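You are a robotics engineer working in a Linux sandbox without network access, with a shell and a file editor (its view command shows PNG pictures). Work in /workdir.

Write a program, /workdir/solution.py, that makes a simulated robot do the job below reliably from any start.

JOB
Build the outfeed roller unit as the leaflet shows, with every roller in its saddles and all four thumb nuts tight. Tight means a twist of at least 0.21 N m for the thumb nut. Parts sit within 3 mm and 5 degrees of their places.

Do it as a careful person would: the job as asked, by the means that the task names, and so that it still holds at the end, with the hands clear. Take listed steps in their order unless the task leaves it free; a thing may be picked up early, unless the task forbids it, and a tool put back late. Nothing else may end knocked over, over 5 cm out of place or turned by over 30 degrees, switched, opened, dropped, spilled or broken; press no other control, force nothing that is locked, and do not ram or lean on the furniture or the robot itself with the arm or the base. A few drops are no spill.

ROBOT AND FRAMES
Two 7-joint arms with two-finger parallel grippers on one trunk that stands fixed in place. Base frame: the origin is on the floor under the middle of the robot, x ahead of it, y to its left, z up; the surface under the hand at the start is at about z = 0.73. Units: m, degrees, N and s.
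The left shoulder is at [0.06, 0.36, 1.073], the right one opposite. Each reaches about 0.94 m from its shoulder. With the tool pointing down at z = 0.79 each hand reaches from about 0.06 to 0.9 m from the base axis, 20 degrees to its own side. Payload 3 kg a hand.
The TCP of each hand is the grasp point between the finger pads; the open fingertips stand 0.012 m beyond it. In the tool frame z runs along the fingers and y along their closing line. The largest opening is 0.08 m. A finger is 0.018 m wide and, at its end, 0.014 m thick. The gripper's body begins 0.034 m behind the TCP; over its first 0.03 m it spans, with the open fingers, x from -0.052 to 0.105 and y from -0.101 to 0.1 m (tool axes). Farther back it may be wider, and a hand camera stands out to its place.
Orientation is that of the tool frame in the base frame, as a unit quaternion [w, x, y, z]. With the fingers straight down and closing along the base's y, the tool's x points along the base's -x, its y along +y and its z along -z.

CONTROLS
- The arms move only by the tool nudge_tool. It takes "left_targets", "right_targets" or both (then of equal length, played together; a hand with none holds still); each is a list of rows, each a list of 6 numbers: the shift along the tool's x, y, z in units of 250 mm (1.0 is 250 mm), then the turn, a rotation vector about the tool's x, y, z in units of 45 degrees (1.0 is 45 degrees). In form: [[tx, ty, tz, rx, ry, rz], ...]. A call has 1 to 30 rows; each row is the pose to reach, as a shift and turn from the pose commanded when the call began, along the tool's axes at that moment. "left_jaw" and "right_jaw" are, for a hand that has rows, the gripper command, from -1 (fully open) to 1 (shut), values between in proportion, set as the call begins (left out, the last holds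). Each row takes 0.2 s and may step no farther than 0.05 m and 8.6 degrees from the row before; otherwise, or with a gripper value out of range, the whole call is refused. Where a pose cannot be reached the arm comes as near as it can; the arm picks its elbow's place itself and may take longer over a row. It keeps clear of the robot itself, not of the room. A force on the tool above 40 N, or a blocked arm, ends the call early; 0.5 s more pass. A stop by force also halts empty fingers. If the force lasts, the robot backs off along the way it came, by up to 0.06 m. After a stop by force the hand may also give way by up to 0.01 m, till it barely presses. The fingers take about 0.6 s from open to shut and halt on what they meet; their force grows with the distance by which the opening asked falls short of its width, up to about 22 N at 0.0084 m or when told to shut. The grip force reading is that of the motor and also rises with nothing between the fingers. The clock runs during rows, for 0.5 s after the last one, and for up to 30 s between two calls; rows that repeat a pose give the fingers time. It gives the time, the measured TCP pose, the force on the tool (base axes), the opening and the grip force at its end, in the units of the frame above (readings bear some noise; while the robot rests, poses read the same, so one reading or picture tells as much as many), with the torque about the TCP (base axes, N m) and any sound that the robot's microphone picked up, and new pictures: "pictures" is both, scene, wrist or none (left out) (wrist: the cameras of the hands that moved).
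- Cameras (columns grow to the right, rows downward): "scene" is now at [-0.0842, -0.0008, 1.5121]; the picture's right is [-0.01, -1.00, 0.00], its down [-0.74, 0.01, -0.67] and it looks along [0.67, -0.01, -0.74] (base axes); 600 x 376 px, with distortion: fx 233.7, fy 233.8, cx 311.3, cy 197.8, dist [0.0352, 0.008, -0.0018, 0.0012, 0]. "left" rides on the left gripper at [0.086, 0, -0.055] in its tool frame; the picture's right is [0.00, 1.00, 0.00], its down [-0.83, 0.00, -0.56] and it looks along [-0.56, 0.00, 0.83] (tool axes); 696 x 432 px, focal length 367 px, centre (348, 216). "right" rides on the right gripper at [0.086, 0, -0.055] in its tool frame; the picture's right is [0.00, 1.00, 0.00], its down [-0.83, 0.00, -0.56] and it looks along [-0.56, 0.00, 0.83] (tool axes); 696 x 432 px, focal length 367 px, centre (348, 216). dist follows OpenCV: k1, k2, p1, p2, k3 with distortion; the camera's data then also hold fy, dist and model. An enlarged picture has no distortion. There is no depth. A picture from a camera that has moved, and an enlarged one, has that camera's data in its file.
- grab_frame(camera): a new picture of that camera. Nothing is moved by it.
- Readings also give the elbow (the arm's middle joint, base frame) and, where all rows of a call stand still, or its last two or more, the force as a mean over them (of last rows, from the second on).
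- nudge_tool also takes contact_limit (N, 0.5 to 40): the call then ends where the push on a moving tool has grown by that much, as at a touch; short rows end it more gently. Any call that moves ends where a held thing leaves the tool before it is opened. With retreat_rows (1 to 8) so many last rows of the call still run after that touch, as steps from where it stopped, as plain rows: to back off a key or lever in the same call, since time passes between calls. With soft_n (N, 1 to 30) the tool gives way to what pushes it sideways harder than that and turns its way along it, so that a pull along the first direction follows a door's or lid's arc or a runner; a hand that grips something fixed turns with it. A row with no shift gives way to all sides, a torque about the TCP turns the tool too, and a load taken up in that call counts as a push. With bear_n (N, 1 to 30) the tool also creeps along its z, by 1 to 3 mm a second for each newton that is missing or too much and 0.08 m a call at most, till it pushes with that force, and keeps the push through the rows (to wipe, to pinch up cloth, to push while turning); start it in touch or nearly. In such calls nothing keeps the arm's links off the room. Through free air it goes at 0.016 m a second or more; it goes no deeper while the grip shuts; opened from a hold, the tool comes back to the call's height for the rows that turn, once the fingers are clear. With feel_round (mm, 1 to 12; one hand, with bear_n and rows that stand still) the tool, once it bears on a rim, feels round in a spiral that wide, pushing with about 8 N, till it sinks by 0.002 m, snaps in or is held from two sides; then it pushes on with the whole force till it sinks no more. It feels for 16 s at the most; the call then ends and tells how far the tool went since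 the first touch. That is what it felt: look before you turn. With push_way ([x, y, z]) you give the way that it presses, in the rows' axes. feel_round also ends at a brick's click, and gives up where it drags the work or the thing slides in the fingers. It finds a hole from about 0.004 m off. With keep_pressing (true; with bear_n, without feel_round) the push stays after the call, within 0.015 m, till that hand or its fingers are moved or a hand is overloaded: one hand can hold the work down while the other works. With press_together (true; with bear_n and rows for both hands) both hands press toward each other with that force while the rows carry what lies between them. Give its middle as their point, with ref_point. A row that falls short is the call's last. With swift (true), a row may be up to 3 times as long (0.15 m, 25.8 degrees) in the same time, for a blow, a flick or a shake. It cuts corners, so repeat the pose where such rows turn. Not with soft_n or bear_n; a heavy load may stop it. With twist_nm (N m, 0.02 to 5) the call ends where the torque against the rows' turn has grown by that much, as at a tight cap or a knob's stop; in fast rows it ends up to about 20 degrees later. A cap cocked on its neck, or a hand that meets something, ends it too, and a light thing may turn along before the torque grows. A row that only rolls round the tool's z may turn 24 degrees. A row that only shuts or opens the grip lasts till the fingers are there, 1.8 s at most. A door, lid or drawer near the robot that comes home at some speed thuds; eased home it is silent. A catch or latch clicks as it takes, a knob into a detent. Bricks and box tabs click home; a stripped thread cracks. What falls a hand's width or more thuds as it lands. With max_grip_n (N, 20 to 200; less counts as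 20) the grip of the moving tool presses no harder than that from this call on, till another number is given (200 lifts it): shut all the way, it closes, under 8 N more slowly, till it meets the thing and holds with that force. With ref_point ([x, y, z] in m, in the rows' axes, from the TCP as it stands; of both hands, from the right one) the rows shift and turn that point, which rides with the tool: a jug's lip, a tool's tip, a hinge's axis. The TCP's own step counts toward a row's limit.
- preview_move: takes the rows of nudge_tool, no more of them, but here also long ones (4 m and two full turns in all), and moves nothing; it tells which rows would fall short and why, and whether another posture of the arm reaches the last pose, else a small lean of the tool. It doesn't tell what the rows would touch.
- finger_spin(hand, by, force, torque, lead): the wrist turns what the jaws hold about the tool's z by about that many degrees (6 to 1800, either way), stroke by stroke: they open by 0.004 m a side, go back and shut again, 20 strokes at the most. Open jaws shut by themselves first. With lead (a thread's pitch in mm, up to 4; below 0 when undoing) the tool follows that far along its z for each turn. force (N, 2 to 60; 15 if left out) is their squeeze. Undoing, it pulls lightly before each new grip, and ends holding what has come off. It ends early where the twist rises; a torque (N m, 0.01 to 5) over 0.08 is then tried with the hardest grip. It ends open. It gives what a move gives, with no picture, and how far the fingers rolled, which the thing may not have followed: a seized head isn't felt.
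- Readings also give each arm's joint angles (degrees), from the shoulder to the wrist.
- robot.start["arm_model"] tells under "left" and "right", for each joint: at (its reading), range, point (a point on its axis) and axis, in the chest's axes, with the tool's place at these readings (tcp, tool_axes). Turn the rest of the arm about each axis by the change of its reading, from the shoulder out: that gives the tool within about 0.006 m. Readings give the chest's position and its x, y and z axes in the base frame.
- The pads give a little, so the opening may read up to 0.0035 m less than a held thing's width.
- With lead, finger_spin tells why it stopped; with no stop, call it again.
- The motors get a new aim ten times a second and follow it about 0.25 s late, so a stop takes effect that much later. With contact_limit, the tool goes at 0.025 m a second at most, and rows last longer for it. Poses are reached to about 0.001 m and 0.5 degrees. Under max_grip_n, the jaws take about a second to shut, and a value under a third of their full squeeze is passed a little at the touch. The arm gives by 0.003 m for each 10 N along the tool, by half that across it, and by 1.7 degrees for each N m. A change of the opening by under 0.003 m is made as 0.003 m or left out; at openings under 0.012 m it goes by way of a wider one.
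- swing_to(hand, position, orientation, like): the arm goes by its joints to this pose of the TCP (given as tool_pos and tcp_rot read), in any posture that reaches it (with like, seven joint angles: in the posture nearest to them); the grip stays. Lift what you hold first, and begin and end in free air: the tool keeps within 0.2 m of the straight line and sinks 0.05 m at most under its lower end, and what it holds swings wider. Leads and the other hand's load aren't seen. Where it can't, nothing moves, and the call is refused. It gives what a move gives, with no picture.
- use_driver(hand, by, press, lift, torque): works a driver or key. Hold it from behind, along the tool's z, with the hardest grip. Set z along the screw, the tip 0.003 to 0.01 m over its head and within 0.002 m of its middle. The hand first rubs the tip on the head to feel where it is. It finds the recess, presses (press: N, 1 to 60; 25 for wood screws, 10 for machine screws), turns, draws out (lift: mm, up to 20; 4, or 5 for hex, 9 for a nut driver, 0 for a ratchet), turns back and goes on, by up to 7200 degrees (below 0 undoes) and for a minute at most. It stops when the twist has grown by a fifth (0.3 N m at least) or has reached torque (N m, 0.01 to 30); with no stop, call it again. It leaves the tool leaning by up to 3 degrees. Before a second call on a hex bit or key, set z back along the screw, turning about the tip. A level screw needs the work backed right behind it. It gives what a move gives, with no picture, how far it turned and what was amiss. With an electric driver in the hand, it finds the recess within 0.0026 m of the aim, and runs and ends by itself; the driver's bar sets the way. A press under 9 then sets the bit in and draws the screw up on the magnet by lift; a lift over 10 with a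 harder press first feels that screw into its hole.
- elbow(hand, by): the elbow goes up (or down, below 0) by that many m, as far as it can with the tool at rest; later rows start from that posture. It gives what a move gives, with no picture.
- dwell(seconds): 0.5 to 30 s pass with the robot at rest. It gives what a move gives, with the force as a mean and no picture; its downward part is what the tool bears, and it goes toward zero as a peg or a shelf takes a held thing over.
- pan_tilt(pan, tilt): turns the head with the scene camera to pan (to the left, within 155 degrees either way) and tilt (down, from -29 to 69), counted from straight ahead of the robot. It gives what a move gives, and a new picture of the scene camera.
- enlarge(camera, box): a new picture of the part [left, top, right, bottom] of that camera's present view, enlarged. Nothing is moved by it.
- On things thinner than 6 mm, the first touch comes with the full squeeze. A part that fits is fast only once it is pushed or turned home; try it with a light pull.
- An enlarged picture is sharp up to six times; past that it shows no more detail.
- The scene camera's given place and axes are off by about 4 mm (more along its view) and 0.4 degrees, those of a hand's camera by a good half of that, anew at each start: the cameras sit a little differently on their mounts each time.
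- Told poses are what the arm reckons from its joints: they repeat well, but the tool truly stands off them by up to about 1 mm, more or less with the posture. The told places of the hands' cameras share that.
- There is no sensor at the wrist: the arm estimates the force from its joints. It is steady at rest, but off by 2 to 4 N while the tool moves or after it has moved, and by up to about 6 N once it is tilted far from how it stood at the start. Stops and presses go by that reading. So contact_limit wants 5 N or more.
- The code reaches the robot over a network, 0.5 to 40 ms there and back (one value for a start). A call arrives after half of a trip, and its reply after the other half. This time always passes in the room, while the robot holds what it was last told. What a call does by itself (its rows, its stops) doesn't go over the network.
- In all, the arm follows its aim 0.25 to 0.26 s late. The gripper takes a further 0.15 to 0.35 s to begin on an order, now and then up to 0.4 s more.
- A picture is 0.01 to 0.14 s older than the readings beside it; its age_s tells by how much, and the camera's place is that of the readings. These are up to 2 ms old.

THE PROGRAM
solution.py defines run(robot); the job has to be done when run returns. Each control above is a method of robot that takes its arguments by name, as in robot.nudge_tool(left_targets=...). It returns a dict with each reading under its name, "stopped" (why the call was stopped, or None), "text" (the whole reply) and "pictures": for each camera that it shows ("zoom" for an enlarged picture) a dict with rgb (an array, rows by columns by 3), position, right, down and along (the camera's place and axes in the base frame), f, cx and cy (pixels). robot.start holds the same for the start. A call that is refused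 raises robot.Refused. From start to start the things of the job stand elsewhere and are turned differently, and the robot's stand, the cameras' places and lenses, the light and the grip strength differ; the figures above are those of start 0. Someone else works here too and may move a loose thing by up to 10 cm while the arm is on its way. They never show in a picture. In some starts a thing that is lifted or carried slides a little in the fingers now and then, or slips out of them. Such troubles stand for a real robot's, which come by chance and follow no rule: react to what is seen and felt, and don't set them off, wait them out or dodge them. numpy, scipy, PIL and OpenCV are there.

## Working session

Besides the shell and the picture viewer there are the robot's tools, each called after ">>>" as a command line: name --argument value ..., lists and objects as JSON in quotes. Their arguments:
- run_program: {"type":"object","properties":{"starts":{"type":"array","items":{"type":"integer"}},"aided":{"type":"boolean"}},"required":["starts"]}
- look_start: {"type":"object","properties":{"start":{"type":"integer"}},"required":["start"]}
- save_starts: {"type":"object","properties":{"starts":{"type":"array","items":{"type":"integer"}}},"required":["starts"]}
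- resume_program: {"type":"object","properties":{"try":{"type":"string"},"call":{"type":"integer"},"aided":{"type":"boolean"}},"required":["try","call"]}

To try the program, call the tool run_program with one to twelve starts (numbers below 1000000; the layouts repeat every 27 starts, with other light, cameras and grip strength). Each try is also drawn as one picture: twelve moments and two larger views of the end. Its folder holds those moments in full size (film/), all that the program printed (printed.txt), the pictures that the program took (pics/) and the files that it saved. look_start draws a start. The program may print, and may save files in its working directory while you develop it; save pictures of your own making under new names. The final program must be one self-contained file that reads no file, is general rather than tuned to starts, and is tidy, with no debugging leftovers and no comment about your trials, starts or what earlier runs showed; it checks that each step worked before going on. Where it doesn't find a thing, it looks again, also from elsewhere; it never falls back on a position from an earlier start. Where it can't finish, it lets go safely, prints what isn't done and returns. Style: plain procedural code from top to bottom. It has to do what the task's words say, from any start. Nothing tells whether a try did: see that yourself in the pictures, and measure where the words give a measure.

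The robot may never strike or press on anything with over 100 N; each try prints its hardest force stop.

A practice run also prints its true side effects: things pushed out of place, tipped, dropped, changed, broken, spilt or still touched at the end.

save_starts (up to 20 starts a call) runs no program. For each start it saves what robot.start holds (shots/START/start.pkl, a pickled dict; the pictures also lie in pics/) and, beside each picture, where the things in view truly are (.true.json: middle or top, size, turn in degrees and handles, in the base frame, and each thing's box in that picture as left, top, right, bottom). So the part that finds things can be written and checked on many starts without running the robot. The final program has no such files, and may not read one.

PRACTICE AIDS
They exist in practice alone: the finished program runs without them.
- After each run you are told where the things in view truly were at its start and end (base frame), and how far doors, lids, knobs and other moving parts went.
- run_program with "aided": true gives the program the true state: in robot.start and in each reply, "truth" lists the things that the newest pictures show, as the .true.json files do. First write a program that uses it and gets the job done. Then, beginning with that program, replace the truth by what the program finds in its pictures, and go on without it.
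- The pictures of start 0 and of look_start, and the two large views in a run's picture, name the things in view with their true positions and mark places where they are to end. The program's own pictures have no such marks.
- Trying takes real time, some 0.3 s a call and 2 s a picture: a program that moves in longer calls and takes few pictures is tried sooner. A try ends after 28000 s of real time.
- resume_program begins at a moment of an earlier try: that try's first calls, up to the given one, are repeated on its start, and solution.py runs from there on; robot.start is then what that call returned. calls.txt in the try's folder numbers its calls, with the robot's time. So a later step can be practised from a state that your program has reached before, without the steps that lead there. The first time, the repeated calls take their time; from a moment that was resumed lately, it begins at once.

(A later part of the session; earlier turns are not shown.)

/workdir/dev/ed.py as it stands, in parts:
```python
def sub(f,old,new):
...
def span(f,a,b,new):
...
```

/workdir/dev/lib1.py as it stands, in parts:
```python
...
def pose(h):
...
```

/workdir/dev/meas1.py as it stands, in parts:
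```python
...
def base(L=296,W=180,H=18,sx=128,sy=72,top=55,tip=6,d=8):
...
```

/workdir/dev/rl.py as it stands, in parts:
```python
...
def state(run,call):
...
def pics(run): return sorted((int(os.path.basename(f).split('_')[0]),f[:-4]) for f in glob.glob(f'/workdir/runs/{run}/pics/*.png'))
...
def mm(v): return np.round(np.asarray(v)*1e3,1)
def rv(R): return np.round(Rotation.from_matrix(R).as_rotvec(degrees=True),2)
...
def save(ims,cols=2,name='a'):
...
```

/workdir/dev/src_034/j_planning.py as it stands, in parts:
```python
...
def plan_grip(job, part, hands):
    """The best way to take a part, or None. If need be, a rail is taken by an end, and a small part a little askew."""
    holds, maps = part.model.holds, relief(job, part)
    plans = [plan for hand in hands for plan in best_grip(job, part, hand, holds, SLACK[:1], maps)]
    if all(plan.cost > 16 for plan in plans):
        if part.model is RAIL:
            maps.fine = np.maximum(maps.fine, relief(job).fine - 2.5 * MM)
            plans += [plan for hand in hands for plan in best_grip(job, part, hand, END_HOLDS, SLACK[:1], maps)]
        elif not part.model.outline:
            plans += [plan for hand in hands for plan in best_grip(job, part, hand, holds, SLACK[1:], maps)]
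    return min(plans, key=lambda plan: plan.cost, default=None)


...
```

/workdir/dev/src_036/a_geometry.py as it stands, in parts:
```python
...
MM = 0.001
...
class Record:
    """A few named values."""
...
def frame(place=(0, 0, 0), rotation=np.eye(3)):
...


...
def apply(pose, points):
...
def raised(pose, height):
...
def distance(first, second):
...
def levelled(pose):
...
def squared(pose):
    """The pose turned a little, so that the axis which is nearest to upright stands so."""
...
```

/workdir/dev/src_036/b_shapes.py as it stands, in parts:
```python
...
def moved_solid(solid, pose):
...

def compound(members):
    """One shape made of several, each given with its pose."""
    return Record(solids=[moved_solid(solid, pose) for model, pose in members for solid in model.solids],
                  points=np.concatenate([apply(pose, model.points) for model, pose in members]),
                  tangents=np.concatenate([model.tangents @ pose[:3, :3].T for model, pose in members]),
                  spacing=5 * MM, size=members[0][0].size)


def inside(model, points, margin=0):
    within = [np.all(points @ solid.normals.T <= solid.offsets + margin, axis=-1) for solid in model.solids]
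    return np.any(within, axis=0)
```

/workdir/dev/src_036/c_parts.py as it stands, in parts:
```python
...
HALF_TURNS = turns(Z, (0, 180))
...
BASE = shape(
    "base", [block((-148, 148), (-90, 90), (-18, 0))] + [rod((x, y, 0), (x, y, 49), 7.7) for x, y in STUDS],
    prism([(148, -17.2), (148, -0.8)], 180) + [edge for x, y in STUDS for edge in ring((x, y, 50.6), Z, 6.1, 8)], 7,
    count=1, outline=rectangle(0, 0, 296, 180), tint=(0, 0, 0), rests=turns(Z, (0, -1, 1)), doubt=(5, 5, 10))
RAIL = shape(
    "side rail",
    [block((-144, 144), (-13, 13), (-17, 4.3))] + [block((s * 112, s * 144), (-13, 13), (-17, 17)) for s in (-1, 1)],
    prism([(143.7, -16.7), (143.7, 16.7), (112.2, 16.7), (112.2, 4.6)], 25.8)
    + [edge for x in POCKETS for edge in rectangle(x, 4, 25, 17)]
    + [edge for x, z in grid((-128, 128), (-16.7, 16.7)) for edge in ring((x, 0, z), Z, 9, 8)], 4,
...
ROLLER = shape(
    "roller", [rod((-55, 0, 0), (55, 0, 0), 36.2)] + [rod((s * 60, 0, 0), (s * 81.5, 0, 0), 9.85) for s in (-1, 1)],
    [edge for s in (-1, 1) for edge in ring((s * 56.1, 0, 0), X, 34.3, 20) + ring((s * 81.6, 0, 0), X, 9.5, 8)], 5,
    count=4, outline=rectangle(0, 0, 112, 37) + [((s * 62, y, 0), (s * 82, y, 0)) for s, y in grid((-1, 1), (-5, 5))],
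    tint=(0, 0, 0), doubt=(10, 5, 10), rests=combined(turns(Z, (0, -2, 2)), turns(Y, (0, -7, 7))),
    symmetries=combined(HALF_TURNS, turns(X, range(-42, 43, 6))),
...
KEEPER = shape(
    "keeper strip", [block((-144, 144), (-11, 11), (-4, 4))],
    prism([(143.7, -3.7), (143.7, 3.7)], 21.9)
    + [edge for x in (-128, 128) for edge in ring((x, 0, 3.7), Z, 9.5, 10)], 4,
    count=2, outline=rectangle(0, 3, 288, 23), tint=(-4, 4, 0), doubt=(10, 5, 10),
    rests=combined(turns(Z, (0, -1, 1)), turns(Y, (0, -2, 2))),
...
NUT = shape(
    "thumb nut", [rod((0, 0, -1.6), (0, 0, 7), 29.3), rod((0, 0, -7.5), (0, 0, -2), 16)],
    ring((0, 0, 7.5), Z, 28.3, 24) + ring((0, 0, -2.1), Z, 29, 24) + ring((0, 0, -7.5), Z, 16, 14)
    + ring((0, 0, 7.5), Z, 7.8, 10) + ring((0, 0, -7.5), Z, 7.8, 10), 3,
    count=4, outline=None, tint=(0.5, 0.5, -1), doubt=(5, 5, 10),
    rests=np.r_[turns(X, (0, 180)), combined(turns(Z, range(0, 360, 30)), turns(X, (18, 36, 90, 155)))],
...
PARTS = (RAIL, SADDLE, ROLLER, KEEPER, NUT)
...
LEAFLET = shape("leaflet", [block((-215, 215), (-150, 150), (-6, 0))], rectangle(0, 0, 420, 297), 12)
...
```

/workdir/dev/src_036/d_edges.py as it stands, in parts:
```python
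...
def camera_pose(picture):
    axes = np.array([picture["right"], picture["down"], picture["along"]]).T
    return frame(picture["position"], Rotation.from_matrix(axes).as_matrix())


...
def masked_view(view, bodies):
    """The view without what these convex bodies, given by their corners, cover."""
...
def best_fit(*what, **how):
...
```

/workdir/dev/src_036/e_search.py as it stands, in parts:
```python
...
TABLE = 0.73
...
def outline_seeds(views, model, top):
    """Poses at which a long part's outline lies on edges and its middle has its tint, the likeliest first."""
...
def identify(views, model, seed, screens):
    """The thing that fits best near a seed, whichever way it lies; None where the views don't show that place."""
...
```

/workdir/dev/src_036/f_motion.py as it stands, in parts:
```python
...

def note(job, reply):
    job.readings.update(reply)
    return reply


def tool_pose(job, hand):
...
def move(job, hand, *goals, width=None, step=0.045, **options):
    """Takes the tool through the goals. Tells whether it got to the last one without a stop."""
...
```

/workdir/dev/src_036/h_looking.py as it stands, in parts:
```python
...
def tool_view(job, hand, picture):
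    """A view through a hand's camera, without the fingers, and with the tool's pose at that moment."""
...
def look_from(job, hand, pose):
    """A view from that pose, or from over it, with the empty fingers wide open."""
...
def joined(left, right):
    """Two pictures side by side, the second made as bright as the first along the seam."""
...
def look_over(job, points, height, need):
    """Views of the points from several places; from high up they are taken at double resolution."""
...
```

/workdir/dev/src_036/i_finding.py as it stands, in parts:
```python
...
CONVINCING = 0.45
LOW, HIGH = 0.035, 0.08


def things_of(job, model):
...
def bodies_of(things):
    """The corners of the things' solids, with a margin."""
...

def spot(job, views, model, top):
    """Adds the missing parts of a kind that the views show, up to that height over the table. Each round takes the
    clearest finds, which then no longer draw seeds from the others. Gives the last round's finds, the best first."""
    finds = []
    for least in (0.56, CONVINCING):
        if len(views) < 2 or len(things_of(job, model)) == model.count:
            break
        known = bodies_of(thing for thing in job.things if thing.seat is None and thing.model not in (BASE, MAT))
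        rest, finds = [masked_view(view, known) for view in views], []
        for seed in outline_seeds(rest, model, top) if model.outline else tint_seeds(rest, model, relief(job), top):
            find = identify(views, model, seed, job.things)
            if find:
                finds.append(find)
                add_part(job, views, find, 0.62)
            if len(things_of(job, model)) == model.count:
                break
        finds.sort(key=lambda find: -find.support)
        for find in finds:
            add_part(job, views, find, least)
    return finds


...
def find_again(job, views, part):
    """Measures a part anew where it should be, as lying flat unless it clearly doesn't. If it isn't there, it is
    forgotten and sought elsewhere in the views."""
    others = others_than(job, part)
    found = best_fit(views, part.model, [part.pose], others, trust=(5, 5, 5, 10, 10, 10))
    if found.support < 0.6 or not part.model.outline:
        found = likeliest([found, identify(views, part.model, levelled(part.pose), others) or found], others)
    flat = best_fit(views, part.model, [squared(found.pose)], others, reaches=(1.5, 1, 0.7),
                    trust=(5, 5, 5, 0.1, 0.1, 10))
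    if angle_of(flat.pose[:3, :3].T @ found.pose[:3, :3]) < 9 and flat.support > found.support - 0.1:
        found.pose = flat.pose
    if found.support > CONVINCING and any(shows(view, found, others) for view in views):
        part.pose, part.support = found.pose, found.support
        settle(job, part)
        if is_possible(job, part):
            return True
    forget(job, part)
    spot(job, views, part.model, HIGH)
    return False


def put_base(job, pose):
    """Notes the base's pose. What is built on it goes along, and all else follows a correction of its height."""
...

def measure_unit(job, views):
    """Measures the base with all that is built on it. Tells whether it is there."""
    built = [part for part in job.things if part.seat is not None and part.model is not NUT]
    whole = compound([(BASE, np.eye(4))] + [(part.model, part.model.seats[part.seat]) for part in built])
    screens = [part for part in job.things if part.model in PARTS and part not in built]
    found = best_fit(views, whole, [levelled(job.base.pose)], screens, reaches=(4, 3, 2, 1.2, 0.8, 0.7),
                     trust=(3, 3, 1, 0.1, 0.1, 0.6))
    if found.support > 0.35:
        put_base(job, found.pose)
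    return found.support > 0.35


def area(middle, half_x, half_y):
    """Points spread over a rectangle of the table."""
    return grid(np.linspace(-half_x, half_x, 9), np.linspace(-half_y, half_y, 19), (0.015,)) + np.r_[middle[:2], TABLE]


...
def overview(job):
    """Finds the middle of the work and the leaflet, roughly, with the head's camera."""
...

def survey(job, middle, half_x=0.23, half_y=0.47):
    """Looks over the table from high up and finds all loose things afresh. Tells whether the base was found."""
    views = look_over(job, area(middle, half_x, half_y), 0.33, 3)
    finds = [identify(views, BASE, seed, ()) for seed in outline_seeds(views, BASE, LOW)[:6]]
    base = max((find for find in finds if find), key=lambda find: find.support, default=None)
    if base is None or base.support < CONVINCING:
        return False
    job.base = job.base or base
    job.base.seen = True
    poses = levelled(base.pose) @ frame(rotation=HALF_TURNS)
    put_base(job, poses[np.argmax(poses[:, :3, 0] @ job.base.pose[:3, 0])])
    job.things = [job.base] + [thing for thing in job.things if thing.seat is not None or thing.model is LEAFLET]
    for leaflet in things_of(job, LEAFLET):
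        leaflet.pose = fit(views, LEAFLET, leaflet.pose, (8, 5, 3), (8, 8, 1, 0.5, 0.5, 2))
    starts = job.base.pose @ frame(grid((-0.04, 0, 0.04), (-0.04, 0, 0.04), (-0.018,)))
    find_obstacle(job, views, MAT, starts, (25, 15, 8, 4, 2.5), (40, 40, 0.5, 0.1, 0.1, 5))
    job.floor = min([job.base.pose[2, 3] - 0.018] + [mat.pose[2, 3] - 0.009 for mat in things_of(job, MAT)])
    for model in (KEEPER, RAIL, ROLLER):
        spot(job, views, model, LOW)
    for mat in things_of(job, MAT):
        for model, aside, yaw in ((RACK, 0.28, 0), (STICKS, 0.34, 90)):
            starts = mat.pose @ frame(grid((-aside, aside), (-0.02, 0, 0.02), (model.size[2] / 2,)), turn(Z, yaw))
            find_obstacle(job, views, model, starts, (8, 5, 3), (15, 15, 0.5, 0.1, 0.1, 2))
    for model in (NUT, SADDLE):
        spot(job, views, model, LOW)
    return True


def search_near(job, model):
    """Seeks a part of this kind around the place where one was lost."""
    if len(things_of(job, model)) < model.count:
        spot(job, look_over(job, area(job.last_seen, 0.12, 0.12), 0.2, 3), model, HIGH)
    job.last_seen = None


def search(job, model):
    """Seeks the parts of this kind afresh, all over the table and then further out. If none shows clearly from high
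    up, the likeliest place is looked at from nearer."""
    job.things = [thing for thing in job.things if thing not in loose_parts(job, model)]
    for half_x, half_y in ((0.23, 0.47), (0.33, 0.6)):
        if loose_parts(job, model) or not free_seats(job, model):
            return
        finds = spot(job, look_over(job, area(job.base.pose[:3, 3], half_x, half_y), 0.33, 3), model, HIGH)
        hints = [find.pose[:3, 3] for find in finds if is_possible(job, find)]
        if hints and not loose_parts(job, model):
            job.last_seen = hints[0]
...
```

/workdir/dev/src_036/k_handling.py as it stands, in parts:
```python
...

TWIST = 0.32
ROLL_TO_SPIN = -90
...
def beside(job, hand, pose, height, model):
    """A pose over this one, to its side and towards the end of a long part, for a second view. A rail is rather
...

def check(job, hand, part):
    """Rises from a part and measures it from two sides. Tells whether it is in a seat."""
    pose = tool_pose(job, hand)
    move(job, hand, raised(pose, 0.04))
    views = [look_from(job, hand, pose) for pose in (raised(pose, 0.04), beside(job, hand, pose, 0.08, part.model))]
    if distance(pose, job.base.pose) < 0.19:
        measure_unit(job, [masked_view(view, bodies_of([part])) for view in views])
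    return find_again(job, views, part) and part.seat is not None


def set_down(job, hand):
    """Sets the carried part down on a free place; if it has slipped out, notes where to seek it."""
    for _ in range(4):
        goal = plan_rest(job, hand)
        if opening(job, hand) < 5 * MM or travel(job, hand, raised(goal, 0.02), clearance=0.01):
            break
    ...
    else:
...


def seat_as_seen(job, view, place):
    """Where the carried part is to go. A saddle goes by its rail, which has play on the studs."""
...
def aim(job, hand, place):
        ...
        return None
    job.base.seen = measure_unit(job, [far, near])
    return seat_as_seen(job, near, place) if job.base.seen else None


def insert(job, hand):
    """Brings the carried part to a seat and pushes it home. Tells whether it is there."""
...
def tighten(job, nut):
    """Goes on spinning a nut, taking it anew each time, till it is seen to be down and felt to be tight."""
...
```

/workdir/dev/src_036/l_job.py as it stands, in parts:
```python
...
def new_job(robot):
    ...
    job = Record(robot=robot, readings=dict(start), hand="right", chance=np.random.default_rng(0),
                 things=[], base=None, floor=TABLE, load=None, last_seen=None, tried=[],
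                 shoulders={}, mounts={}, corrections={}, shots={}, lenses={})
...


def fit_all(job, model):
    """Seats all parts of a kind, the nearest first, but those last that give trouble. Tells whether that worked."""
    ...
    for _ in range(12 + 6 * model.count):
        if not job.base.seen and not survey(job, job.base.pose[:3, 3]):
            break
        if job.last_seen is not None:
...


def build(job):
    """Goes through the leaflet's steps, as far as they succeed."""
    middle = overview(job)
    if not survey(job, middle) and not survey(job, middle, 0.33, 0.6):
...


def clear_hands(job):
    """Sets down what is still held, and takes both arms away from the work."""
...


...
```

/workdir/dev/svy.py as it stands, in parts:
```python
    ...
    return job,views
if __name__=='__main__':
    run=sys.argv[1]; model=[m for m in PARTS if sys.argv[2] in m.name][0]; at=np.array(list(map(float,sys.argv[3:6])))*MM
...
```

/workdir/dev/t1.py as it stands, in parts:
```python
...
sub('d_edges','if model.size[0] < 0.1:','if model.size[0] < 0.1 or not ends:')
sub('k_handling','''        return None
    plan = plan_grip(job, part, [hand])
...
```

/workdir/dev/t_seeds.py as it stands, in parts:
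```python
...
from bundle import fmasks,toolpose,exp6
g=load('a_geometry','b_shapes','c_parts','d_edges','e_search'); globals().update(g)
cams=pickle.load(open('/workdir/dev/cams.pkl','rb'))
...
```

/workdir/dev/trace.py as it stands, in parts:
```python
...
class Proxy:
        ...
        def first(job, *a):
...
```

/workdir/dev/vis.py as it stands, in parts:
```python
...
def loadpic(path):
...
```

```bash
cd /workdir; sed -n 378,402p runs/036_start137/printed.txt | cut -c1-260; grep -h -B1 -A1 "   spin" runs/03[3456]_start*/printed.txt | grep -h "STOP\|spin " | cut -c1-100| sed 's/^\[[^]]*\] *//' | awk '/STOP/{s=1;next} {print (s?"S":"-") $2 "/" $3; s=0}' | tr '\n' ' ' | fold -w 220; echo; grep -h "   fast" runs/036_start*/printed.txt | cut -c1-200 | head -24
```

```text
[897 c709 p237]   unit True [ 0.7  0.7 -0. ] [-0.0, -0.0, -0.14]
[899 c711 p238]   load True w27.7 sup 0.62 d [-0.   0.1 -0. ] [ 0.   0.2 -0. ]
[899 c711 p238]   unit True [ 0.1 -0.1 -0.1] [0.0, 0.0, -0.02]
[902 c713 p238]    move right True err [-0.   0.   1.1] [-0.1 -0.  -0. ] goal [644 -69 824] lean 0 [26.6, 36.9, -0.1, 103.8, 0.1, 38.8, -3.6]
[902 c713 p238]    pushed [0.  0.4 0.1]
[902 c714 p239]   load True w27.7 sup 0.58 d [ 0.1 -0.   0.2] [-0.   0.3  0. ]
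[902 c714 p239]  insert True
[902 c715 p239]    spin 1030.0 7
[968 c715 p239]    joints [26.6, 36.9, -0.1, 103.8, 0.1, 38.8, -3.6] [45.4, 39.7, -20.3, 102.7, 19.6, 41.0, 114.6]
[972 c721 p241]   unit True [-0.2 -0.2 -0. ] [-0.0, -0.01, 0.31]
[972 c721 p241]  found True seat 1 sup 0.78 moved [ 0.2 -0.6 -0.4] 
[981 c724 p241]    move right True err [-0.7  0.4 -0.2] [ 0.1 -0.1 -0. ] goal [644 -69 820] lean 0 [25.6, 37.6, 1.0, 103.4, -1.0, 39.0, -92.9]
[981 c725 p241]    spin 1120.0 7
[1047 c725 p241]    joints [25.6, 37.6, 1.0, 103.4, -1.0, 39.0, -92.9] [45.1, 40.6, -20.2, 102.1, 21.3, 41.5, 113.4]
[1051 c730 p243]   unit True [ 0.   0.4 -0.1] [-0.0, -0.0, -0.08]
[1051 c730 p243]  found True seat 1 sup 0.78 moved [ 0.  -0.7 -3.6] 
[1060 c733 p243]    move right True err [ 0.1 -0.   0.1] [ 0.1 -0.1  0.2] goal [643 -69 816] lean 0 [25.7, 37.9, 0.8, 103.4, -0.8, 38.6, -93.2]
[1060 c734 p243]    STOP finger_spin the grip shut on nothing
[1060 c734 p243]    spin 566.0 6
[1128 c734 p243]    joints [25.7, 37.9, 0.8, 103.4, -0.8, 38.6, -93.2] [44.5, 40.0, -19.5, 103.4, 18.0, 39.8, 63.5]
[1132 c739 p245]   unit False [0. 0. 0.] [0.0, 0.0, 0.0]
[1132 c739 p245]  found True seat None sup 0.67 moved [-16.6  12.6   0.4] 
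[1132 c739 p245]  tighten None
[1132 c739 p245] == thumb nut try 2 at [627 -56 807] up [0. 0. 1.] real 1809
[1139 c744 p247]  found True seat None sup 0.66 moved [ 0.7 -0.1 -0.3] 
-1100.0/7 -1030.0/7 S531.0/6 -1080.0/7 -1110.0/7 -930.0/6 -930.0/6 -1050.0/7 -1120.0/7 -940.0/6 S271.0/4 -1140.0/7 -1030.0/7 S404.0/5 -990.0/7 -1120.0/7 -639.0/7 S321.0/7 -1070.0/7 -1090.0/7 -910.0/6 S1.0/2 -1060.0/7 -10
30.0/7 -850.0/6 -851.0/7 -1000.0/7 -1010.0/7 S153.0/4 -1060.0/7 -1120.0/7 S63.0/2 -1100.0/7 S1016.0/8 -1010.0/7 S1074.0/9 -1120.0/7 S968.0/8 -1060.0/7 -1066.0/8 S790.0/7 -1060.0/7 -1030.0/7 S185.0/4 -1080.0/7 -1120.0/7 S
271.0/4 -1010.0/7 -1100.0/7 S306.0/4 -1130.0/7 -1101.0/8 S21.0/2 -1100.0/7 S1083.0/9 -1100.0/7 -1117.0/8 S1.0/2 -1040.0/7 -1000.0/7 S150.0/5 -990.0/7 -1120.0/7 S255.0/4 -1070.0/7 -1110.0/7 S135.0/4 -1020.0/7 -1130.0/7 S1
15.0/4 -1030.0/7 -1030.0/7 S159.0/4 -1110.0/7 S1092.0/8 -1060.0/7 -1120.0/7 S11.0/2 -1050.0/7 -1120.0/7 S256.0/5 -1050.0/7 -1100.0/7 S158.0/4 -1080.0/7 -1110.0/7 S11.0/2 -1090.0/7 -1130.0/7 S280.0/5 -1120.0/7 S1071.0/9 -
1060.0/7 -1137.0/9 S873.0/7 -1040.0/7 -1120.0/7 S22.0/2 -1020.0/7 -1010.0/7 S160.0/5 -1050.0/7 -1030.0/7 -850.0/6 -850.0/6 -1060.0/7 -1090.0/7 S554.0/7 -1100.0/7 -1120.0/7 -940.0/6 S277.0/4 -1070.0/7 -1120.0/7 -940.0/6 -
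811.0/9 -990.0/7 -1120.0/7 -663.0/8 S363.0/7 -1140.0/7 -1100.0/7 -921.0/7 S801.0/7 -1070.0/7 -1120.0/7 S122.0/4 -1120.0/7 -1120.0/7 -940.0/6 S631.0/6 -1120.0/7 S1095.0/8 -1100.0/7 -1120.0/7 S89.0/3 -1080.0/7 S1103.0/8 -1
080.0/7 -1110.0/7 -692.0/9 -452.0/9 -1150.0/7 S1020.0/9 -1000.0/7 -1030.0/7 S471.0/7 -1120.0/7 -1130.0/7 S314.0/4 -1060.0/7 -1117.0/8 S214.0/5 -970.0/6 -1110.0/7 S103.0/3 -1020.0/7 -1020.0/7 S434.0/5 -1150.0/7 S1011.0/9 
-1090.0/7 -1130.0/7 S274.0/4 -1160.0/7 S1050.0/8 -1150.0/7 -1030.0/7 S410.0/5 -1070.0/7 -1110.0/7 S273.0/5 -1100.0/7 -1128.0/8 S102.0/4 -1050.0/7 -1120.0/7 S11.0/2 -1020.0/7 -1020.0/7 S233.0/4 -1080.0/7 -1120.0/7 S1.0/2 
-1020.0/7 -1120.0/7 S321.0/5 -1070.0/7 -1100.0/7 -979.0/8 S204.0/4 -1050.0/7 -1120.0/7 S11.0/2 -1130.0/7 S1093.0/9 -1150.0/7 -1020.0/7 -716.0/8 -730.0/7 -1110.0/7 -1117.0/8 -930.0/7 S313.0/5 -980.0/6 -1000.0/7 S202.0/5 -
1080.0/7 -1110.0/7 -931.0/7 S636.0/9 -1000.0/7 -1130.0/7 -951.0/8 S517.0/7 -1060.0/7 -1110.0/7 S352.0/4 -1160.0/7 -1030.0/7 -643.0/10 S520.0/8 -1070.0/7 S1093.0/9 -1070.0/7 -1100.0/7 S177.0/4 -980.0/6 -1120.0/7 S85.0/3 -
1090.0/7 -1020.0/7 S361.0/5 -1060.0/7 -1050.0/7 S153.0/5 -1090.0/7 S1072.0/9 -1010.0/7 -1130.0/7 S233.0/4 -1060.0/7 -1040.0/7 S351.0/6 -1030.0/7 -1120.0/7 S566.0/6 -1100.0/7 -1110.0/7 S188.0/4 -1010.0/7 -1110.0/7 S88.0/4
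 -1030.0/7 -1130.0/7 S155.0/4 -1030.0/7 -1000.0/7 S150.0/4 -1110.0/7 -1110.0/7 S22.0/2 -980.0/6 -1120.0/7 S107.0/3 -1070.0/7 S1082.0/9 -1080.0/7 -1030.0/7 S101.0/4 -1030.0/7 -1020.0/7 S260.0/4 -1100.0/7 -1127.0/8 S249.0/
5 -1070.0/7 -1110.0/7 S320.0/5 -1030.0/7 -1020.0/7 S342.0/5 -1130.0/7 -1107.0/8 S49.0/2 -1070.0/7 S1092.0/9 -1080.0/7 S1092.0/9 -1060.0/7 -1020.0/7 S227.0/6 -1080.0/7 -1120.0/7 -940.0/6 S631.0/6 -990.0/7 -1120.0/7 S683.0
/6 -1050.0/7 -1100.0/7 S164.0/5 -1010.0/7 -1120.0/7 S267.0/5 -1090.0/7 -1140.0/7 S619.0/7 -1060.0/7 -1120.0/7 -820.0/9 S249.0/4 -1030.0/7 -1120.0/7 S21.0/2 -970.0/6 -1100.0/7 S130.0/4 -1070.0/7 -1110.0/7 S245.0/4 -1090.0
/7 -1130.0/7 S18.0/2 -980.0/6 -1120.0/7 S86.0/3 -1120.0/7 -1030.0/7 S21.0/2 -1140.0/7 -1020.0/7 -840.0/6 S233.0/4 -1090.0/7 -1110.0/7 S236.0/5 -1070.0/7 -1110.0/7 S541.0/7 -1060.0/7 -1030.0/7 S166.0/4 
[1224 c873 p343]    fast True [27.7, 28.7, 27.9, 28.3, 28.7, 27.7] [0.48, 0.3, 0.04, 0.28, 0.1, 0.31] -15.6
[1497 c956 p362]    fast True [27.6, 28.3, 28.5, 27.7, 28.9, 27.7] [0.43, 0.47, 0.09, 0.74, 0.31, 0.06] -4.8
[1747 c1038 p381]    fast True [28.1, 27.7, 28.7, 28.1, 28.3, 28.7] [0.1, 0.54, 0.39, 0.26, 0.36, 0.19] -11.9
[2053 c1144 p405]    fast True [27.7, 28.7, 27.7, 28.5, 28.3, 27.7] [0.28, 0.39, -0.18, 0.19, 0.07, 0.47] -165.7
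[1072 c733 p247]    fast True [27.8, 28.8, 28.1, 28.8, 28.8, 28.1] [0.35, 0.19, 0.07, 0.3, 0.18, 0.47] -155.8
[1290 c788 p259]    fast True [27.8, 28.8, 28.1, 28.8, 28.8, 28.1] [0.35, 0.3, -0.12, 0.34, 0.05, 0.22] -13.1
[1522 c850 p273]    fast True [27.8, 28.6, 28.8, 27.8, 28.8, 27.8] [-0.1, 0.22, -0.04, 0.24, 0.1, 0.08] -5.5
[1800 c933 p292]    fast True [28.8, 28.3, 28.6, 28.8, 27.8, 28.8] [0.1, 0.22, 0.4, 0.27, 0.5, 0.28] -158.9
[1227 c827 p264]    fast True [27.6, 28.6, 28.1, 28.3, 28.6, 27.6] [0.79, 0.34, 0.14, 0.48, 0.16, 0.45] -4.9
[1488 c910 p283]    fast True [27.6, 28.1, 28.7, 27.6, 28.7, 28.1] [0.41, 0.42, 0.2, 0.32, 0.38, 0.13] -11.5
[1722 c970 p297]    fast True [27.6, 28.3, 28.6, 27.6, 28.7, 27.7] [0.53, 0.48, 0.32, 0.47, 0.59, 0.17] -11.3
[1981 c1056 p316]    fast True [27.6, 27.7, 28.7, 28.1, 28.2, 28.6] [0.22, 0.63, 0.38, -0.29, 0.38, 0.04] -181.0
[1099 c783 p289]    fast True [28.6, 27.7, 28.5, 28.6, 27.7, 28.8] [0.01, 0.3, 0.15, 0.21, 0.63, 0.34] -2.1
[1323 c844 p303]    fast True [28.5, 28.5, 27.8, 28.8, 27.7, 28.5] [0.3, 0.07, 0.49, 0.12, -0.16, 0.35] -13.7
[1532 c896 p315]    fast True [28.2, 28.8, 27.7, 28.8, 28.2, 28.5] [0.35, 0.21, 0.05, 0.26, -0.01, 0.36] -7.6
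[1851 c1014 p343]    fast True [28.8, 27.7, 28.5, 28.6, 27.7, 28.8] [0.03, 0.14, 0.43, 0.09, 0.32, 0.17] -166.4
[1108 c737 p243]    fast True [27.6, 28.8, 28.0, 28.4, 28.8, 27.6] [0.19, 0.12, -0.19, 0.18, -0.12, 0.31] -174.6
[1426 c835 p266]    fast True [27.6, 28.8, 28.0, 28.4, 28.8, 27.8] [0.48, 0.39, 0.08, 0.11, 0.31, 0.43] -11.3
[1789 c959 p294]    fast True [28.0, 28.8, 27.6, 28.8, 28.4, 28.4] [0.53, 0.27, 0.33, 0.22, 0.15, 0.52] -5.4
[2138 c1119 p361]    fast True [28.6, 27.6, 28.8, 28.4, 28.2, 28.8] [-0.05, 0.42, 0.15, -0.2, 0.35, -0.06] -169.1
[1015 c704 p236]    fast True [27.6, 27.8, 28.6, 27.6, 28.6, 28.1] [0.36, 0.7, 0.42, 0.29, 0.33, 0.08] -4.9
[1278 c795 p258]    fast True [27.8, 28.6, 27.8, 28.3, 28.6, 27.8] [0.51, 0.38, 0.04, 0.46, 0.36, 0.51] -13.4
[1489 c845 p270]    fast True [28.6, 27.6, 28.1, 28.6, 27.6, 28.6] [0.42, 0.36, 0.7, 0.38, 0.63, 0.47] -15.5
[1788 c950 p294]    fast True [28.6, 27.6, 28.1, 28.6, 27.6, 28.6] [0.08, 0.17, 0.65, 0.22, 0.55, 0.37] -170.2
```

```bash
cd /workdir; tail -12 runs/036_start137/printed.txt | cut -c1-200; ls runs/036_start137/pics/*.png | sed 's/.*\///' | sort -n | tail -45 | tr '\n' ' '; echo; grep -n "search\|==" runs/036_start141/printed.txt | cut -c1-160 | head -40; cat dev/d10.py | head -30
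```

```text
[1575 c1010 p304]    move right False err [ 4.7 -4.8  5.8] [-0.2 -0.7 -0.7] goal [ 704 -203  775] lean 2 [14.8, 43.5, -1.7, 100.3, 1.6, 34.2, -4.2]
[1575 c1011 p304]    STOP nudge_tool stopped in row 3 (right hand): the force on the tool passed its limit at 40 N (the readings are from after the stop); the commanded pose is now the me
[1577 c1011 p304]    move right False err [-23.4   0.9  -1.4] [-0.5  4.7 11.6] goal [ 736 -208  776] lean 8 [15.3, 44.6, -2.3, 99.5, 2.8, 33.1, -0.8]
[1577 c1012 p304]    STOP nudge_tool stopped in row 2 (right hand): the force on the tool changed by as much as was asked; the commanded pose now lies on the row's line, as far along as t
[1578 c1012 p304]    move right False err [-15.8  -0.4  16.9] [-0.1  3.4  7.7] goal [ 736 -208  755] lean 8 [15.9, 45.7, -3.1, 98.5, 3.6, 31.8, 2.5]
[1580 c1014 p304]    move right False err [-1.3  6.8 -1.7] [-0.  -0.   0.1] goal [ 722 -214  814] lean 4 [16.1, 40.9, -3.3, 100.0, 3.3, 35.1, 2.7]
[1582 c1018 p306]  found True seat None sup 0.69 moved [ -1.   -0.1 -16.1] 
[1582 c1018 p306]  set_down None
[1650 c1093 p354] survey False [('sid', [77, 77]), ('sad', [80, 80, 68, 80, 82, 81, 74, 82]), ('rol', [73, 72, 69, 73]), ('kee', [66, 64]), ('thu', [75, 70, 65]), ('bas', [71]), ('mat', [78]), ('rol',
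Not done: 4 x thumb nut not in place
[1668 c1095 p354] END real 2357
                                                                                                                                                                                                        
1084_zoom.png 1087_zoom.png 1088_zoom.png 1089_zoom.png 1090_zoom.png 1093_zoom.png 1094_zoom.png 1095_zoom.png 1096_zoom.png 1099_zoom.png 1100_zoom.png 1101_zoom.png 1102_zoom.png 1105_zoom.png 1106_zoom.png 1107_zoom.png 1108_zoom.png 1111_zoom.png 1112_zoom.png 1113_zoom.png 1114_zoom.png 1117_zoom.png 1118_zoom.png 1119_zoom.png 1120_zoom.png 1125_zoom.png 1126_zoom.png 1127_zoom.png 1128_zoom.png 1132_zoom.png 1133_zoom.png 1134_zoom.png 1135_zoom.png 1138_zoom.png 1139_zoom.png 1140_zoom.png 1141_zoom.png 1144_zoom.png 1145_zoom.png 1146_zoom.png 1147_zoom.png 1150_zoom.png 1151_zoom.png 1152_zoom.png 1153_zoom.png 
2:[79 c88 p61] == side rail try 0 at [479 110 755] up [-0.  0.  1.] real 420
5:[115 c93 p63] == side rail try 1 at [481 110 756] up [ 0. -0.  1.] real 437
63:[220 c160 p84] == side rail try 0 at [754 111 754] up [ 0. -0.  1.] real 615
83:[255 c190 p93] == side rail try 2 at [484  53 756] up [ 0. -0.  1.] real 661
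163:[395 c268 p121] == side rail try 3 at [754 192 757] up [-0.  0.  1.] real 948
243:[543 c350 p149] == side rail try 4 at [747 111 757] up [-0.  0.  1.] real 1201
272:[587 c382 p160] == side rail try 5 at [693 111 790] up [0. 0. 1.] real 1267
275:[632 c410 p168]  search_near None
276:[798 c510 p222]  search_near None
277:[972 c635 p292]  search_near None
278:[972 c635 p292]  search None
279:[1125 c735 p346]  search_near None
280:[1291 c860 p416]  search_near None
281:[1291 c860 p416]  search None
282:[1453 c960 p470]  search_near None
283:[1625 c1084 p540]  search_near None
284:[1625 c1084 p540]  search None
285:[1783 c1184 p597]  search_near None
286:[1946 c1306 p667]  search_near None
287:[1946 c1306 p667]  search None
import sys; sys.path.insert(0,'/workdir/dev')
from vis import *
import glob,os
g={}
for f in sorted(glob.glob(os.environ.get('SRC','/workdir/src')+'/*.py')): exec(compile(open(f).read(),f,'exec'),g)
g.setdefault('support',lambda *a:g['judged'](*a).support)
globals().update(g)
STARTS=[0,1,2,3,5,6,7,8,9,10,12,13]
def raw(s):
    d=pickle.load(open(f'/workdir/runs/010_start{s}/data.pkl','rb'))
    for h,p,t in d['shots']:
        im=cv2.imdecode(p['rgb'],1); H,W=432,696
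        hs=[joined(im[t:t+H,:W],im[t:t+H,W:]).swapaxes(0,1) for t in (0,H)]
        p['rgb']=np.ascontiguousarray(joined(*hs).swapaxes(0,1)).clip(0,255).astype(np.uint8)
    return d
def fakejob():
    return Record(corrections={h:np.eye(4) for h in HANDS},readings={h+'_grip_width':.08 for h in HANDS},things=[],tried=[],mounts={h:frame((.0856,0,-.0545),turn(Y,-34.18)@turn(Z,90)) for h in HANDS},shots={h:[] for h in HANDS},floor=TABLE,base=None,load=None,last_seen=None,hand='right',chance=np.random.default_rng(0),shoulders={h:np.array([.06,.36*SIDE[h],1.073]) for h in HANDS})
def data(s):
    d=raw(s); job=fakejob()
    for h in HANDS: calibrate(job,h,[p for hh,p,t in d['shots'] if hh==h])
    V=[tool_view(job,h,p) for h,p,t in d['shots']]
    for v,(h,p,t) in zip(V,d['shots']): v.hand=h; v.rgb=p['rgb']
    return job,V,d
def loadjob(s):
    job=fakejob(); T,job.floor=pickle.load(open(f'/workdir/dev/job{s}.pkl','rb'))
    M={m.name:m for m in (*PARTS,BASE,MAT,RACK,STICKS,LEAFLET)}
    job.things=[Record(model=M[n],pose=p,support=su,seat=None,tries=0) for n,p,su in T]; job.base=job.things[0]
    return job
```

```bash
cd /workdir; cat > /tmp/e1.py <<'EOF'
import sys; sys.path.insert(0,'/workdir/dev')
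from ed import *
span('b_shapes','def compound(members):','def inside(','''def compound(members):
    """One shape made of several, each given with its pose. It is sought by the outline of the first."""
    whole = Record(**{**vars(members[0][0]), "spacing": 5 * MM})
    whole.solids = [moved_solid(solid, pose) for model, pose in members for solid in model.solids]
    whole.points = np.concatenate([apply(pose, model.points) for model, pose in members])
    whole.tangents = np.concatenate([model.tangents @ pose[:3, :3].T for model, pose in members])
    return whole


''')
span('i_finding','def measure_unit(job, views):','def area(','''def built_parts(job):
    return [part for part in job.things if part.seat is not None and part.model is not NUT]


def whole_unit(job):
    return compound([(BASE, np.eye(4))] + [(part.model, part.model.seats[part.seat]) for part in built_parts(job)])


def measure_unit(job, views):
    """Measures the base with all that is built on it. Tells whether it is there."""
    screens = [part for part in job.things if part.model in PARTS and part not in built_parts(job)]
    found = best_fit(views, whole_unit(job), [levelled(job.base.pose)], screens, reaches=(4, 3, 2, 1.2, 0.8, 0.7),
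                     trust=(3, 3, 1, 0.1, 0.1, 0.6))
    if found.support > 0.35:
        put_base(job, found.pose)
    return found.support > 0.35


def find_unit(job, views):
    """Seeks the base, with all that is built on it, anywhere in the views. Of its two ways round, the one nearer to
    how it last lay counts. Tells whether it was found."""
    heading = job.base.pose[:3, 0] if job.base else X
    seeds = [max(seed @ frame(rotation=HALF_TURNS), key=lambda pose: pose[:3, 0] @ heading)
             for seed in outline_seeds(views, BASE, LOW)[:6]]
    finds = [identify(views, whole_unit(job), seed, ()) for seed in seeds]
    found = max((find for find in finds if find), key=lambda find: find.support, default=None)
    if found is None or found.support < CONVINCING:
        return False
    job.base = job.base or Record(model=BASE, pose=found.pose, seat=None)
    put_base(job, levelled(found.pose))
    return True


''')
EOF
python3 /tmp/e1.py; cat src/a_geometry.py | sed -n 1,92p | grep -n "def levelled" -A8
cat > /tmp/t9.py <<'EOF'
import sys; sys.path.insert(0,'/workdir/dev')
from rl import *
import time
def zoom_views(run,job,c0,c1):
    Z_=[f for c,f in pics(run) if 'zoom' in f and c0<=c<=c1]
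    views=[]
    for i in range(0,len(Z_)-3,4):
        q=[loadpic(f) for f in Z_[i:i+4]]
        halves=[joined(l['rgb'],r['rgb']).swapaxes(0,1) for l,r in (q[:2],q[2:])]
        p={**q[0],'rgb':np.ascontiguousarray(joined(*halves).swapaxes(0,1).clip(0,255),np.uint8)}
        js=[j for j in [q[0]]]
        h='left' if p['position'][1]>0.03 else 'right'
        v=tool_view(job,h,p); v.rgb=p['rgb']; v.hand=h; views.append(v)
    return views
if __name__=='__main__':
    run='036_start137'; job=state(run,739); V=zoom_views(run,job,1080,1200); print(len(V),[(v.hand[0],mm(v.eye).astype(int).tolist()) for v in V])
    print('old',mm(job.base.pose[:3,3]),rv(job.base.pose[:3,:3]))
    heading=job.base.pose[:3,0]
    for s in outline_seeds(V,BASE,LOW)[:8]:
        s=max(s @ frame(rotation=HALF_TURNS), key=lambda pose: pose[:3, 0] @ heading); t=time.time()
        f=identify(V,whole_unit(job),s,()); b=identify(V,BASE,s,())
        print(mm(s[:3,3]),rv(s[:3,:3]),f and (mm(f.pose[:3,3]),rv(f.pose[:3,:3]),round(f.support,2)),b and round(b.support,2),round(time.time()-t,1))
    save([cv2.resize(v.rgb,None,fx=.35,fy=.35,interpolation=cv2.INTER_AREA) for v in V],4)
EOF
./py /tmp/t9.py
```

```text
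75:def levelled(pose):
76-    return frame(pose[:3, 3], turn(Z, np.degrees(np.arctan2(pose[1, 0], pose[0, 0]))))
77-
78-
79-def squared(pose):
80-    """The pose turned a little, so that the axis which is nearest to upright stands so."""
81-    axis = pose[:3, np.argmax(abs(pose[2, :3]))]
82-    return frame(pose[:3, 3], rotation_by(np.cross(axis, Z) * np.sign(axis[2])) @ pose[:3, :3])
83-
12 [('l', [469, 179, 1063]), ('r', [506, 14, 1062]), ('r', [526, -130, 1062]), ('r', [907, -157, 1062]), ('r', [675, -90, 1062]), ('r', [721, -256, 1062]), ('r', [674, -456, 1062]), ('l', [919, 207, 1063]), ('l', [698, 251, 1064]), ('l', [425, 424, 1062]), ('l', [925, 445, 1064]), ('l', [734, 528, 1063])]
old [717.9  59.6 757.8] [-0.  -0.  90.4]
[630. -35. 757.] [  0.     0.   106.42] (array([625.3, -37.7, 759.8]), array([  0.61,  -0.31, 105.49]), np.float64(0.54)) 0.48 2.2
[680.  367.5 748. ] [  0.   0. 180.] (array([681.4, 367.7, 738.3]), array([   0.27,    1.59, -179.81]), np.float64(0.19)) 0.35 2.5
[637.5 -65.  757. ] [  0.     0.   106.42] (array([633.4, -66.7, 766.6]), array([ -0.49,  -1.41, 105.45]), np.float64(0.3)) 0.26 3.1
[655. -30. 757.] [  0.     0.   104.05] (array([653.2, -30. , 759.5]), array([  1.36,   0.63, 105.2 ]), np.float64(0.26)) 0.26 2.9
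[620.  -5. 757.] [  0.     0.   106.42] (array([617.6,  -8.8, 759.5]), array([  0.15,  -0.34, 105.37]), np.float64(0.35)) 0.28 2.6
[612.5  17.5 757. ] [  0.     0.   104.05] (array([609.5,  21.5, 759.3]), array([ -0.01,  -0.48, 105.36]), np.float64(0.42)) 0.22 1.7
[742.5 367.5 748. ] [  0.     0.   179.73] (array([741.6, 370.5, 739.3]), array([   0.74,    0.03, -179.91]), np.float64(0.21)) 0.34 2.1
[645.  -87.5 748. ] [  0.     0.   106.42] (array([641. , -93.3, 758.9]), array([  0.12,  -0.44, 105.42]), np.float64(0.34)) 0.31 1.8
```

```bash
cd /workdir; for f in runs/03[3456]_start*/printed.txt; do n=$(grep -c "passed its limit\|blocked" $f); [ $n -gt 0 ] && echo "$f $n $(grep -c 'is built' $f)"; done; for r in 036_start135; do grep -B8 -A6 "passed its limit" runs/$r/printed.txt | cut -c1-170; done
```

```text
runs/034_start14/printed.txt 1 0
runs/035_start123/printed.txt 1 1
runs/036_start135/printed.txt 1 1
runs/036_start137/printed.txt 14 0
[1271 c906 p352]  found True seat None sup 0.78 moved [ 1.7 -0.7  0.1] 
[1271 c906 p352]  grip right c2.3 w29+25 lean 0 held [ 0. -0. 10.]
[1278 c910 p352]  take True
[1278 c911 p353]   load True w27.6 sup 0.65 d [ 0.  -0.   0.1] [0.  0.1 0. ]
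[1283 c915 p354]   load True w27.6 sup 0.68 d [-0. -0. -0.] [-0.   0.1  0. ]
[1283 c915 p354]   unit True [-1.4  0.2  0. ] [-0.0, -0.0, 0.01]
[1285 c917 p355]   load True w27.6 sup 0.65 d [-0.  0.  0.] [-0.   0.1 -0. ]
[1285 c917 p355]   unit True [-0.2 -0.3  0.3] [0.0, 0.0, -0.03]
[1286 c919 p355]    STOP nudge_tool stopped in row 3 (right hand): the force on the tool passed its limit at 40 N (the readings are from after the stop); the commanded po
[1287 c919 p355]    move right False err [-0.7 -0.   2.2] [-0.2  0.3  0.1] goal [595 188 822] lean 0 [44.4, 58.0, 2.0, 64.9, -1.7, 57.3, -53.0]
[1287 c919 p355]    pushed [0.7 1.5 0.4]
[1287 c920 p356]   load True w27.6 sup 0.71 d [0.1 0.  0.1] [ 0.   0.1 -0. ]
[1287 c920 p356]  insert True
[1287 c921 p356]    spin 1070.0 7
[1353 c921 p356]    joints [44.4, 58.0, 2.0, 64.9, -1.7, 57.3, -53.0] [53.5, 58.5, -12.2, 65.7, 12.6, 57.0, 111.4]
```

```bash
cd /workdir; cat > /tmp/e2.py <<'EOF'
import sys; sys.path.insert(0,'/workdir/dev')
from ed import *
sub('i_finding','''    if found is None or found.support < CONVINCING:
        return False
    job.base =''','''    if found is None or found.support < 0.4:
        return False
    job.base =''')
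span('i_finding','def survey(job, middle, half_x','    for leaflet in things_of','''def survey(job, middle):
    """Looks over the table from high up and finds all loose things afresh. Tells whether the base was found."""
    for span in SPANS:
        views = look_over(job, area(middle, *span), 0.33, 3)
        job.in_doubt = not find_unit(job, views)
        if not job.in_doubt:
            take_stock(job, views)
            break
    return not job.in_doubt


def take_stock(job, views):
    """Finds all that lies around the base, and later also on it."""
    top = HIGH if built_parts(job) else LOW
    job.things = [job.base] + [thing for thing in job.things if thing.seat is not None or thing.model is LEAFLET]
''')
sub('i_finding','''    for model in (KEEPER, RAIL, ROLLER):
        spot(job, views, model, LOW)''','''    for model in (KEEPER, RAIL, ROLLER):
        spot(job, views, model, top)''')
sub('i_finding','''        spot(job, views, model, LOW)
    return True
''','''        spot(job, views, model, top)
''')
# order: take_stock before survey
s=open('/workdir/src/i_finding.py').read()
a=s.index('def survey('); b=s.index('def take_stock('); c=s.index('def search_near(')
open('/workdir/src/i_finding.py','w').write(s[:a]+s[b:c]+s[a:b]+s[c:])
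sub('i_finding','LOW, HIGH = 0.035, 0.08\n','LOW, HIGH = 0.035, 0.08\nSPANS = ((0.23, 0.47), (0.33, 0.6))\n')
sub('i_finding','    for half_x, half_y in ((0.23, 0.47), (0.33, 0.6)):\n','    for span in SPANS:\n')
sub('i_finding','area(job.base.pose[:3, 3], half_x, half_y)','area(job.base.pose[:3, 3], *span)')
sub('i_finding','''    """Measures a part anew where it should be, as lying flat unless it clearly doesn't. If it isn't there, it is
    forgotten and sought elsewhere in the views."""
''','''    """Measures a part anew where it should be, as lying flat unless it clearly doesn't; a rail is also tried a pocket
    further on. If it isn't there, it is forgotten and sought elsewhere in the views."""
''')
sub('i_finding','''    flat = best_fit(views, part.model, [squared(found.pose)], others, reaches''','''    if part.model is RAIL:
        found = best_fit(views, RAIL, found.pose @ frame(np.outer((0, -62, 62, -124, 124), X * MM)), others)
    flat = best_fit(views, part.model, [squared(found.pose)], others, reaches''')
sub('f_motion','''def note(job, reply):
    job.readings.update(reply)
''','''def note(job, reply):
    """Keeps a reply's readings. After a hard stop it is in doubt where things lie."""
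    job.readings.update(reply)
    job.in_doubt |= "passed its limit" in (reply.get("stopped") or "")
''')
sub('k_handling','TWIST = 0.32','TWIST = 0.25')
span('k_handling','def check(job, hand, part):','def set_down(','''def check(job, hand, part):
    """Rises from a part and measures it from two sides, with the unit if that is near. Tells whether it is seated."""
    pose = tool_pose(job, hand)
    move(job, hand, raised(pose, 0.04))
    views = [look_from(job, hand, pose) for pose in (raised(pose, 0.04), beside(job, hand, pose, 0.08, part.model))]
    around = [masked_view(view, bodies_of([part])) for view in views]
    if distance(pose, job.base.pose) < 0.19 and not measure_unit(job, around):
        job.in_doubt = True
        if not find_unit(job, look_over(job, area(job.base.pose[:3, 3], 0.2, 0.25), 0.33, 3)):
            return False
        measure_unit(job, around)
    return find_again(job, views, part) and part.seat is not None


''')
sub('k_handling','''    job.base.seen = measure_unit(job, [far, near])
    return seat_as_seen(job, near, place) if job.base.seen else None
''','''    if measure_unit(job, [far, near]):
        return seat_as_seen(job, near, place)
    job.in_doubt = True
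    return None
''')
sub('l_job','things=[], base=None, floor=TABLE, load=None, last_seen=None, tried=[],','things=[], base=None, floor=TABLE, in_doubt=True, load=None, last_seen=None, tried=[],')
sub('l_job','''def fit_all(job, model):''','''def knows_the_table(job):
    return not job.in_doubt or survey(job, job.base.pose[:3, 3])


def fit_all(job, model):''')
sub('l_job','''        if not job.base.seen and not survey(job, job.base.pose[:3, 3]):
''','''        if not knows_the_table(job):
''')
span('l_job','    middle = overview(job)','def clear_hands','''    if not survey(job, overview(job)):
        return
    for model in PARTS:
        if not fit_all(job, model):
            return
    for nut in 2 * things_of(job, NUT):
        if not nut.tight and knows_the_table(job) and nut.seat is not None:
            tighten(job, nut)


''')
EOF
python3 /tmp/e2.py; grep -n "seen\b" src/*.py | grep "base.seen"; sed -n 84,112p src/i_finding.py; cat dev/regress.py; cat dev/t_survey.py
```

```text
            if find:
                finds.append(find)
                add_part(job, views, find, 0.62)
            if len(things_of(job, model)) == model.count:
                break
        finds.sort(key=lambda find: -find.support)
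        for find in finds:
            add_part(job, views, find, least)
    return finds


def add_part(job, views, find, least):
    if find.support > least and len(things_of(job, find.model)) < find.model.count and find not in job.things:
        settle(job, find)
        if is_possible(job, find) and is_borne_out(views, find, job.things):
            job.things.append(find)


def find_again(job, views, part):
    """Measures a part anew where it should be, as lying flat unless it clearly doesn't; a rail is also tried a pocket
    further on. If it isn't there, it is forgotten and sought elsewhere in the views."""
    others = others_than(job, part)
    found = best_fit(views, part.model, [part.pose], others, trust=(5, 5, 5, 10, 10, 10))
    if found.support < 0.6 or not part.model.outline:
        found = likeliest([found, identify(views, part.model, levelled(part.pose), others) or found], others)
    if part.model is RAIL:
        found = best_fit(views, RAIL, found.pose @ frame(np.outer((0, -62, 62, -124, 124), X * MM)), others)
    flat = best_fit(views, part.model, [squared(found.pose)], others, reaches=(1.5, 1, 0.7),
                    trust=(5, 5, 5, 0.1, 0.1, 10))
from rl import *
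out={}
g['spot']=lambda *a:None
for run in sys.argv[2:]:
  for kind,vs,ts,truth,k,h in loadlog(run):
    if kind=='again':
        T=logthings(ts); part=T[k]; V=[logview(run,p) for p in vs]
        job=Record(things=T,base=[t for t in T if t.model is BASE][0],floor=[t for t in T if t.model is MAT][0].pose[2,3]-.009)
        r=find_again(job,V,part)
        tr=[t for t in truth if part.model.name.split()[-1] in t['name'] and np.linalg.norm(part.pose[:3,3]-t['centre'])<.015]
        out[run,vs[-1]['n']]=(part.model.name,r,part.seat,part.pose,tr)
pickle.dump(out,open(sys.argv[1],'wb'))
import sys; sys.path.insert(0,'/workdir/dev')
from d10 import *
np.set_printoptions(precision=3,suppress=True,linewidth=200)
for s in map(int,sys.argv[1:]):
    job,V,d=data(s); t0=time.time()
    g['look_over']=lambda *a:V; g['park']=lambda *a:None
    job.robot=Record(pan_tilt=lambda **k:dict(pictures=dict(scene=d['scene'])),enlarge=lambda **k:dict(pictures=dict(zoom=d['scene'])))
    mid=overview(job); t1=time.time()
    survey(job,mid); print('start',s,'%.0f+%.0fs'%(t1-t0,time.time()-t1),'floor %.4f'%job.floor,end=' ')
    for m in (LEAFLET,):
        for t in things_of(job,m): print(m.name[:4],'%.2f'%t.support,np.round((t.pose-job.base.pose)[:3,3]*1e3).astype(int),end=' ')
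    for m in (BASE,)+PARTS:
        T=[t for t in d['truth'] if m.name.split()[-1] in t['name']]
        print(m.name[:3],*['%.0f'%(100*t.support)+('' if len(T)<m.count or min(np.linalg.norm(t.pose[:3,3]-u['centre']) for u in T)<.005 else '!') for t in things_of(job,m)],'' if len(things_of(job,m))==m.count else 'MISSING',end='| ')
    print(flush=True)
    pickle.dump(([(t.model.name,t.pose,t.support) for t in job.things],job.floor),open(f'/workdir/dev/job{s}.pkl','wb'))
```

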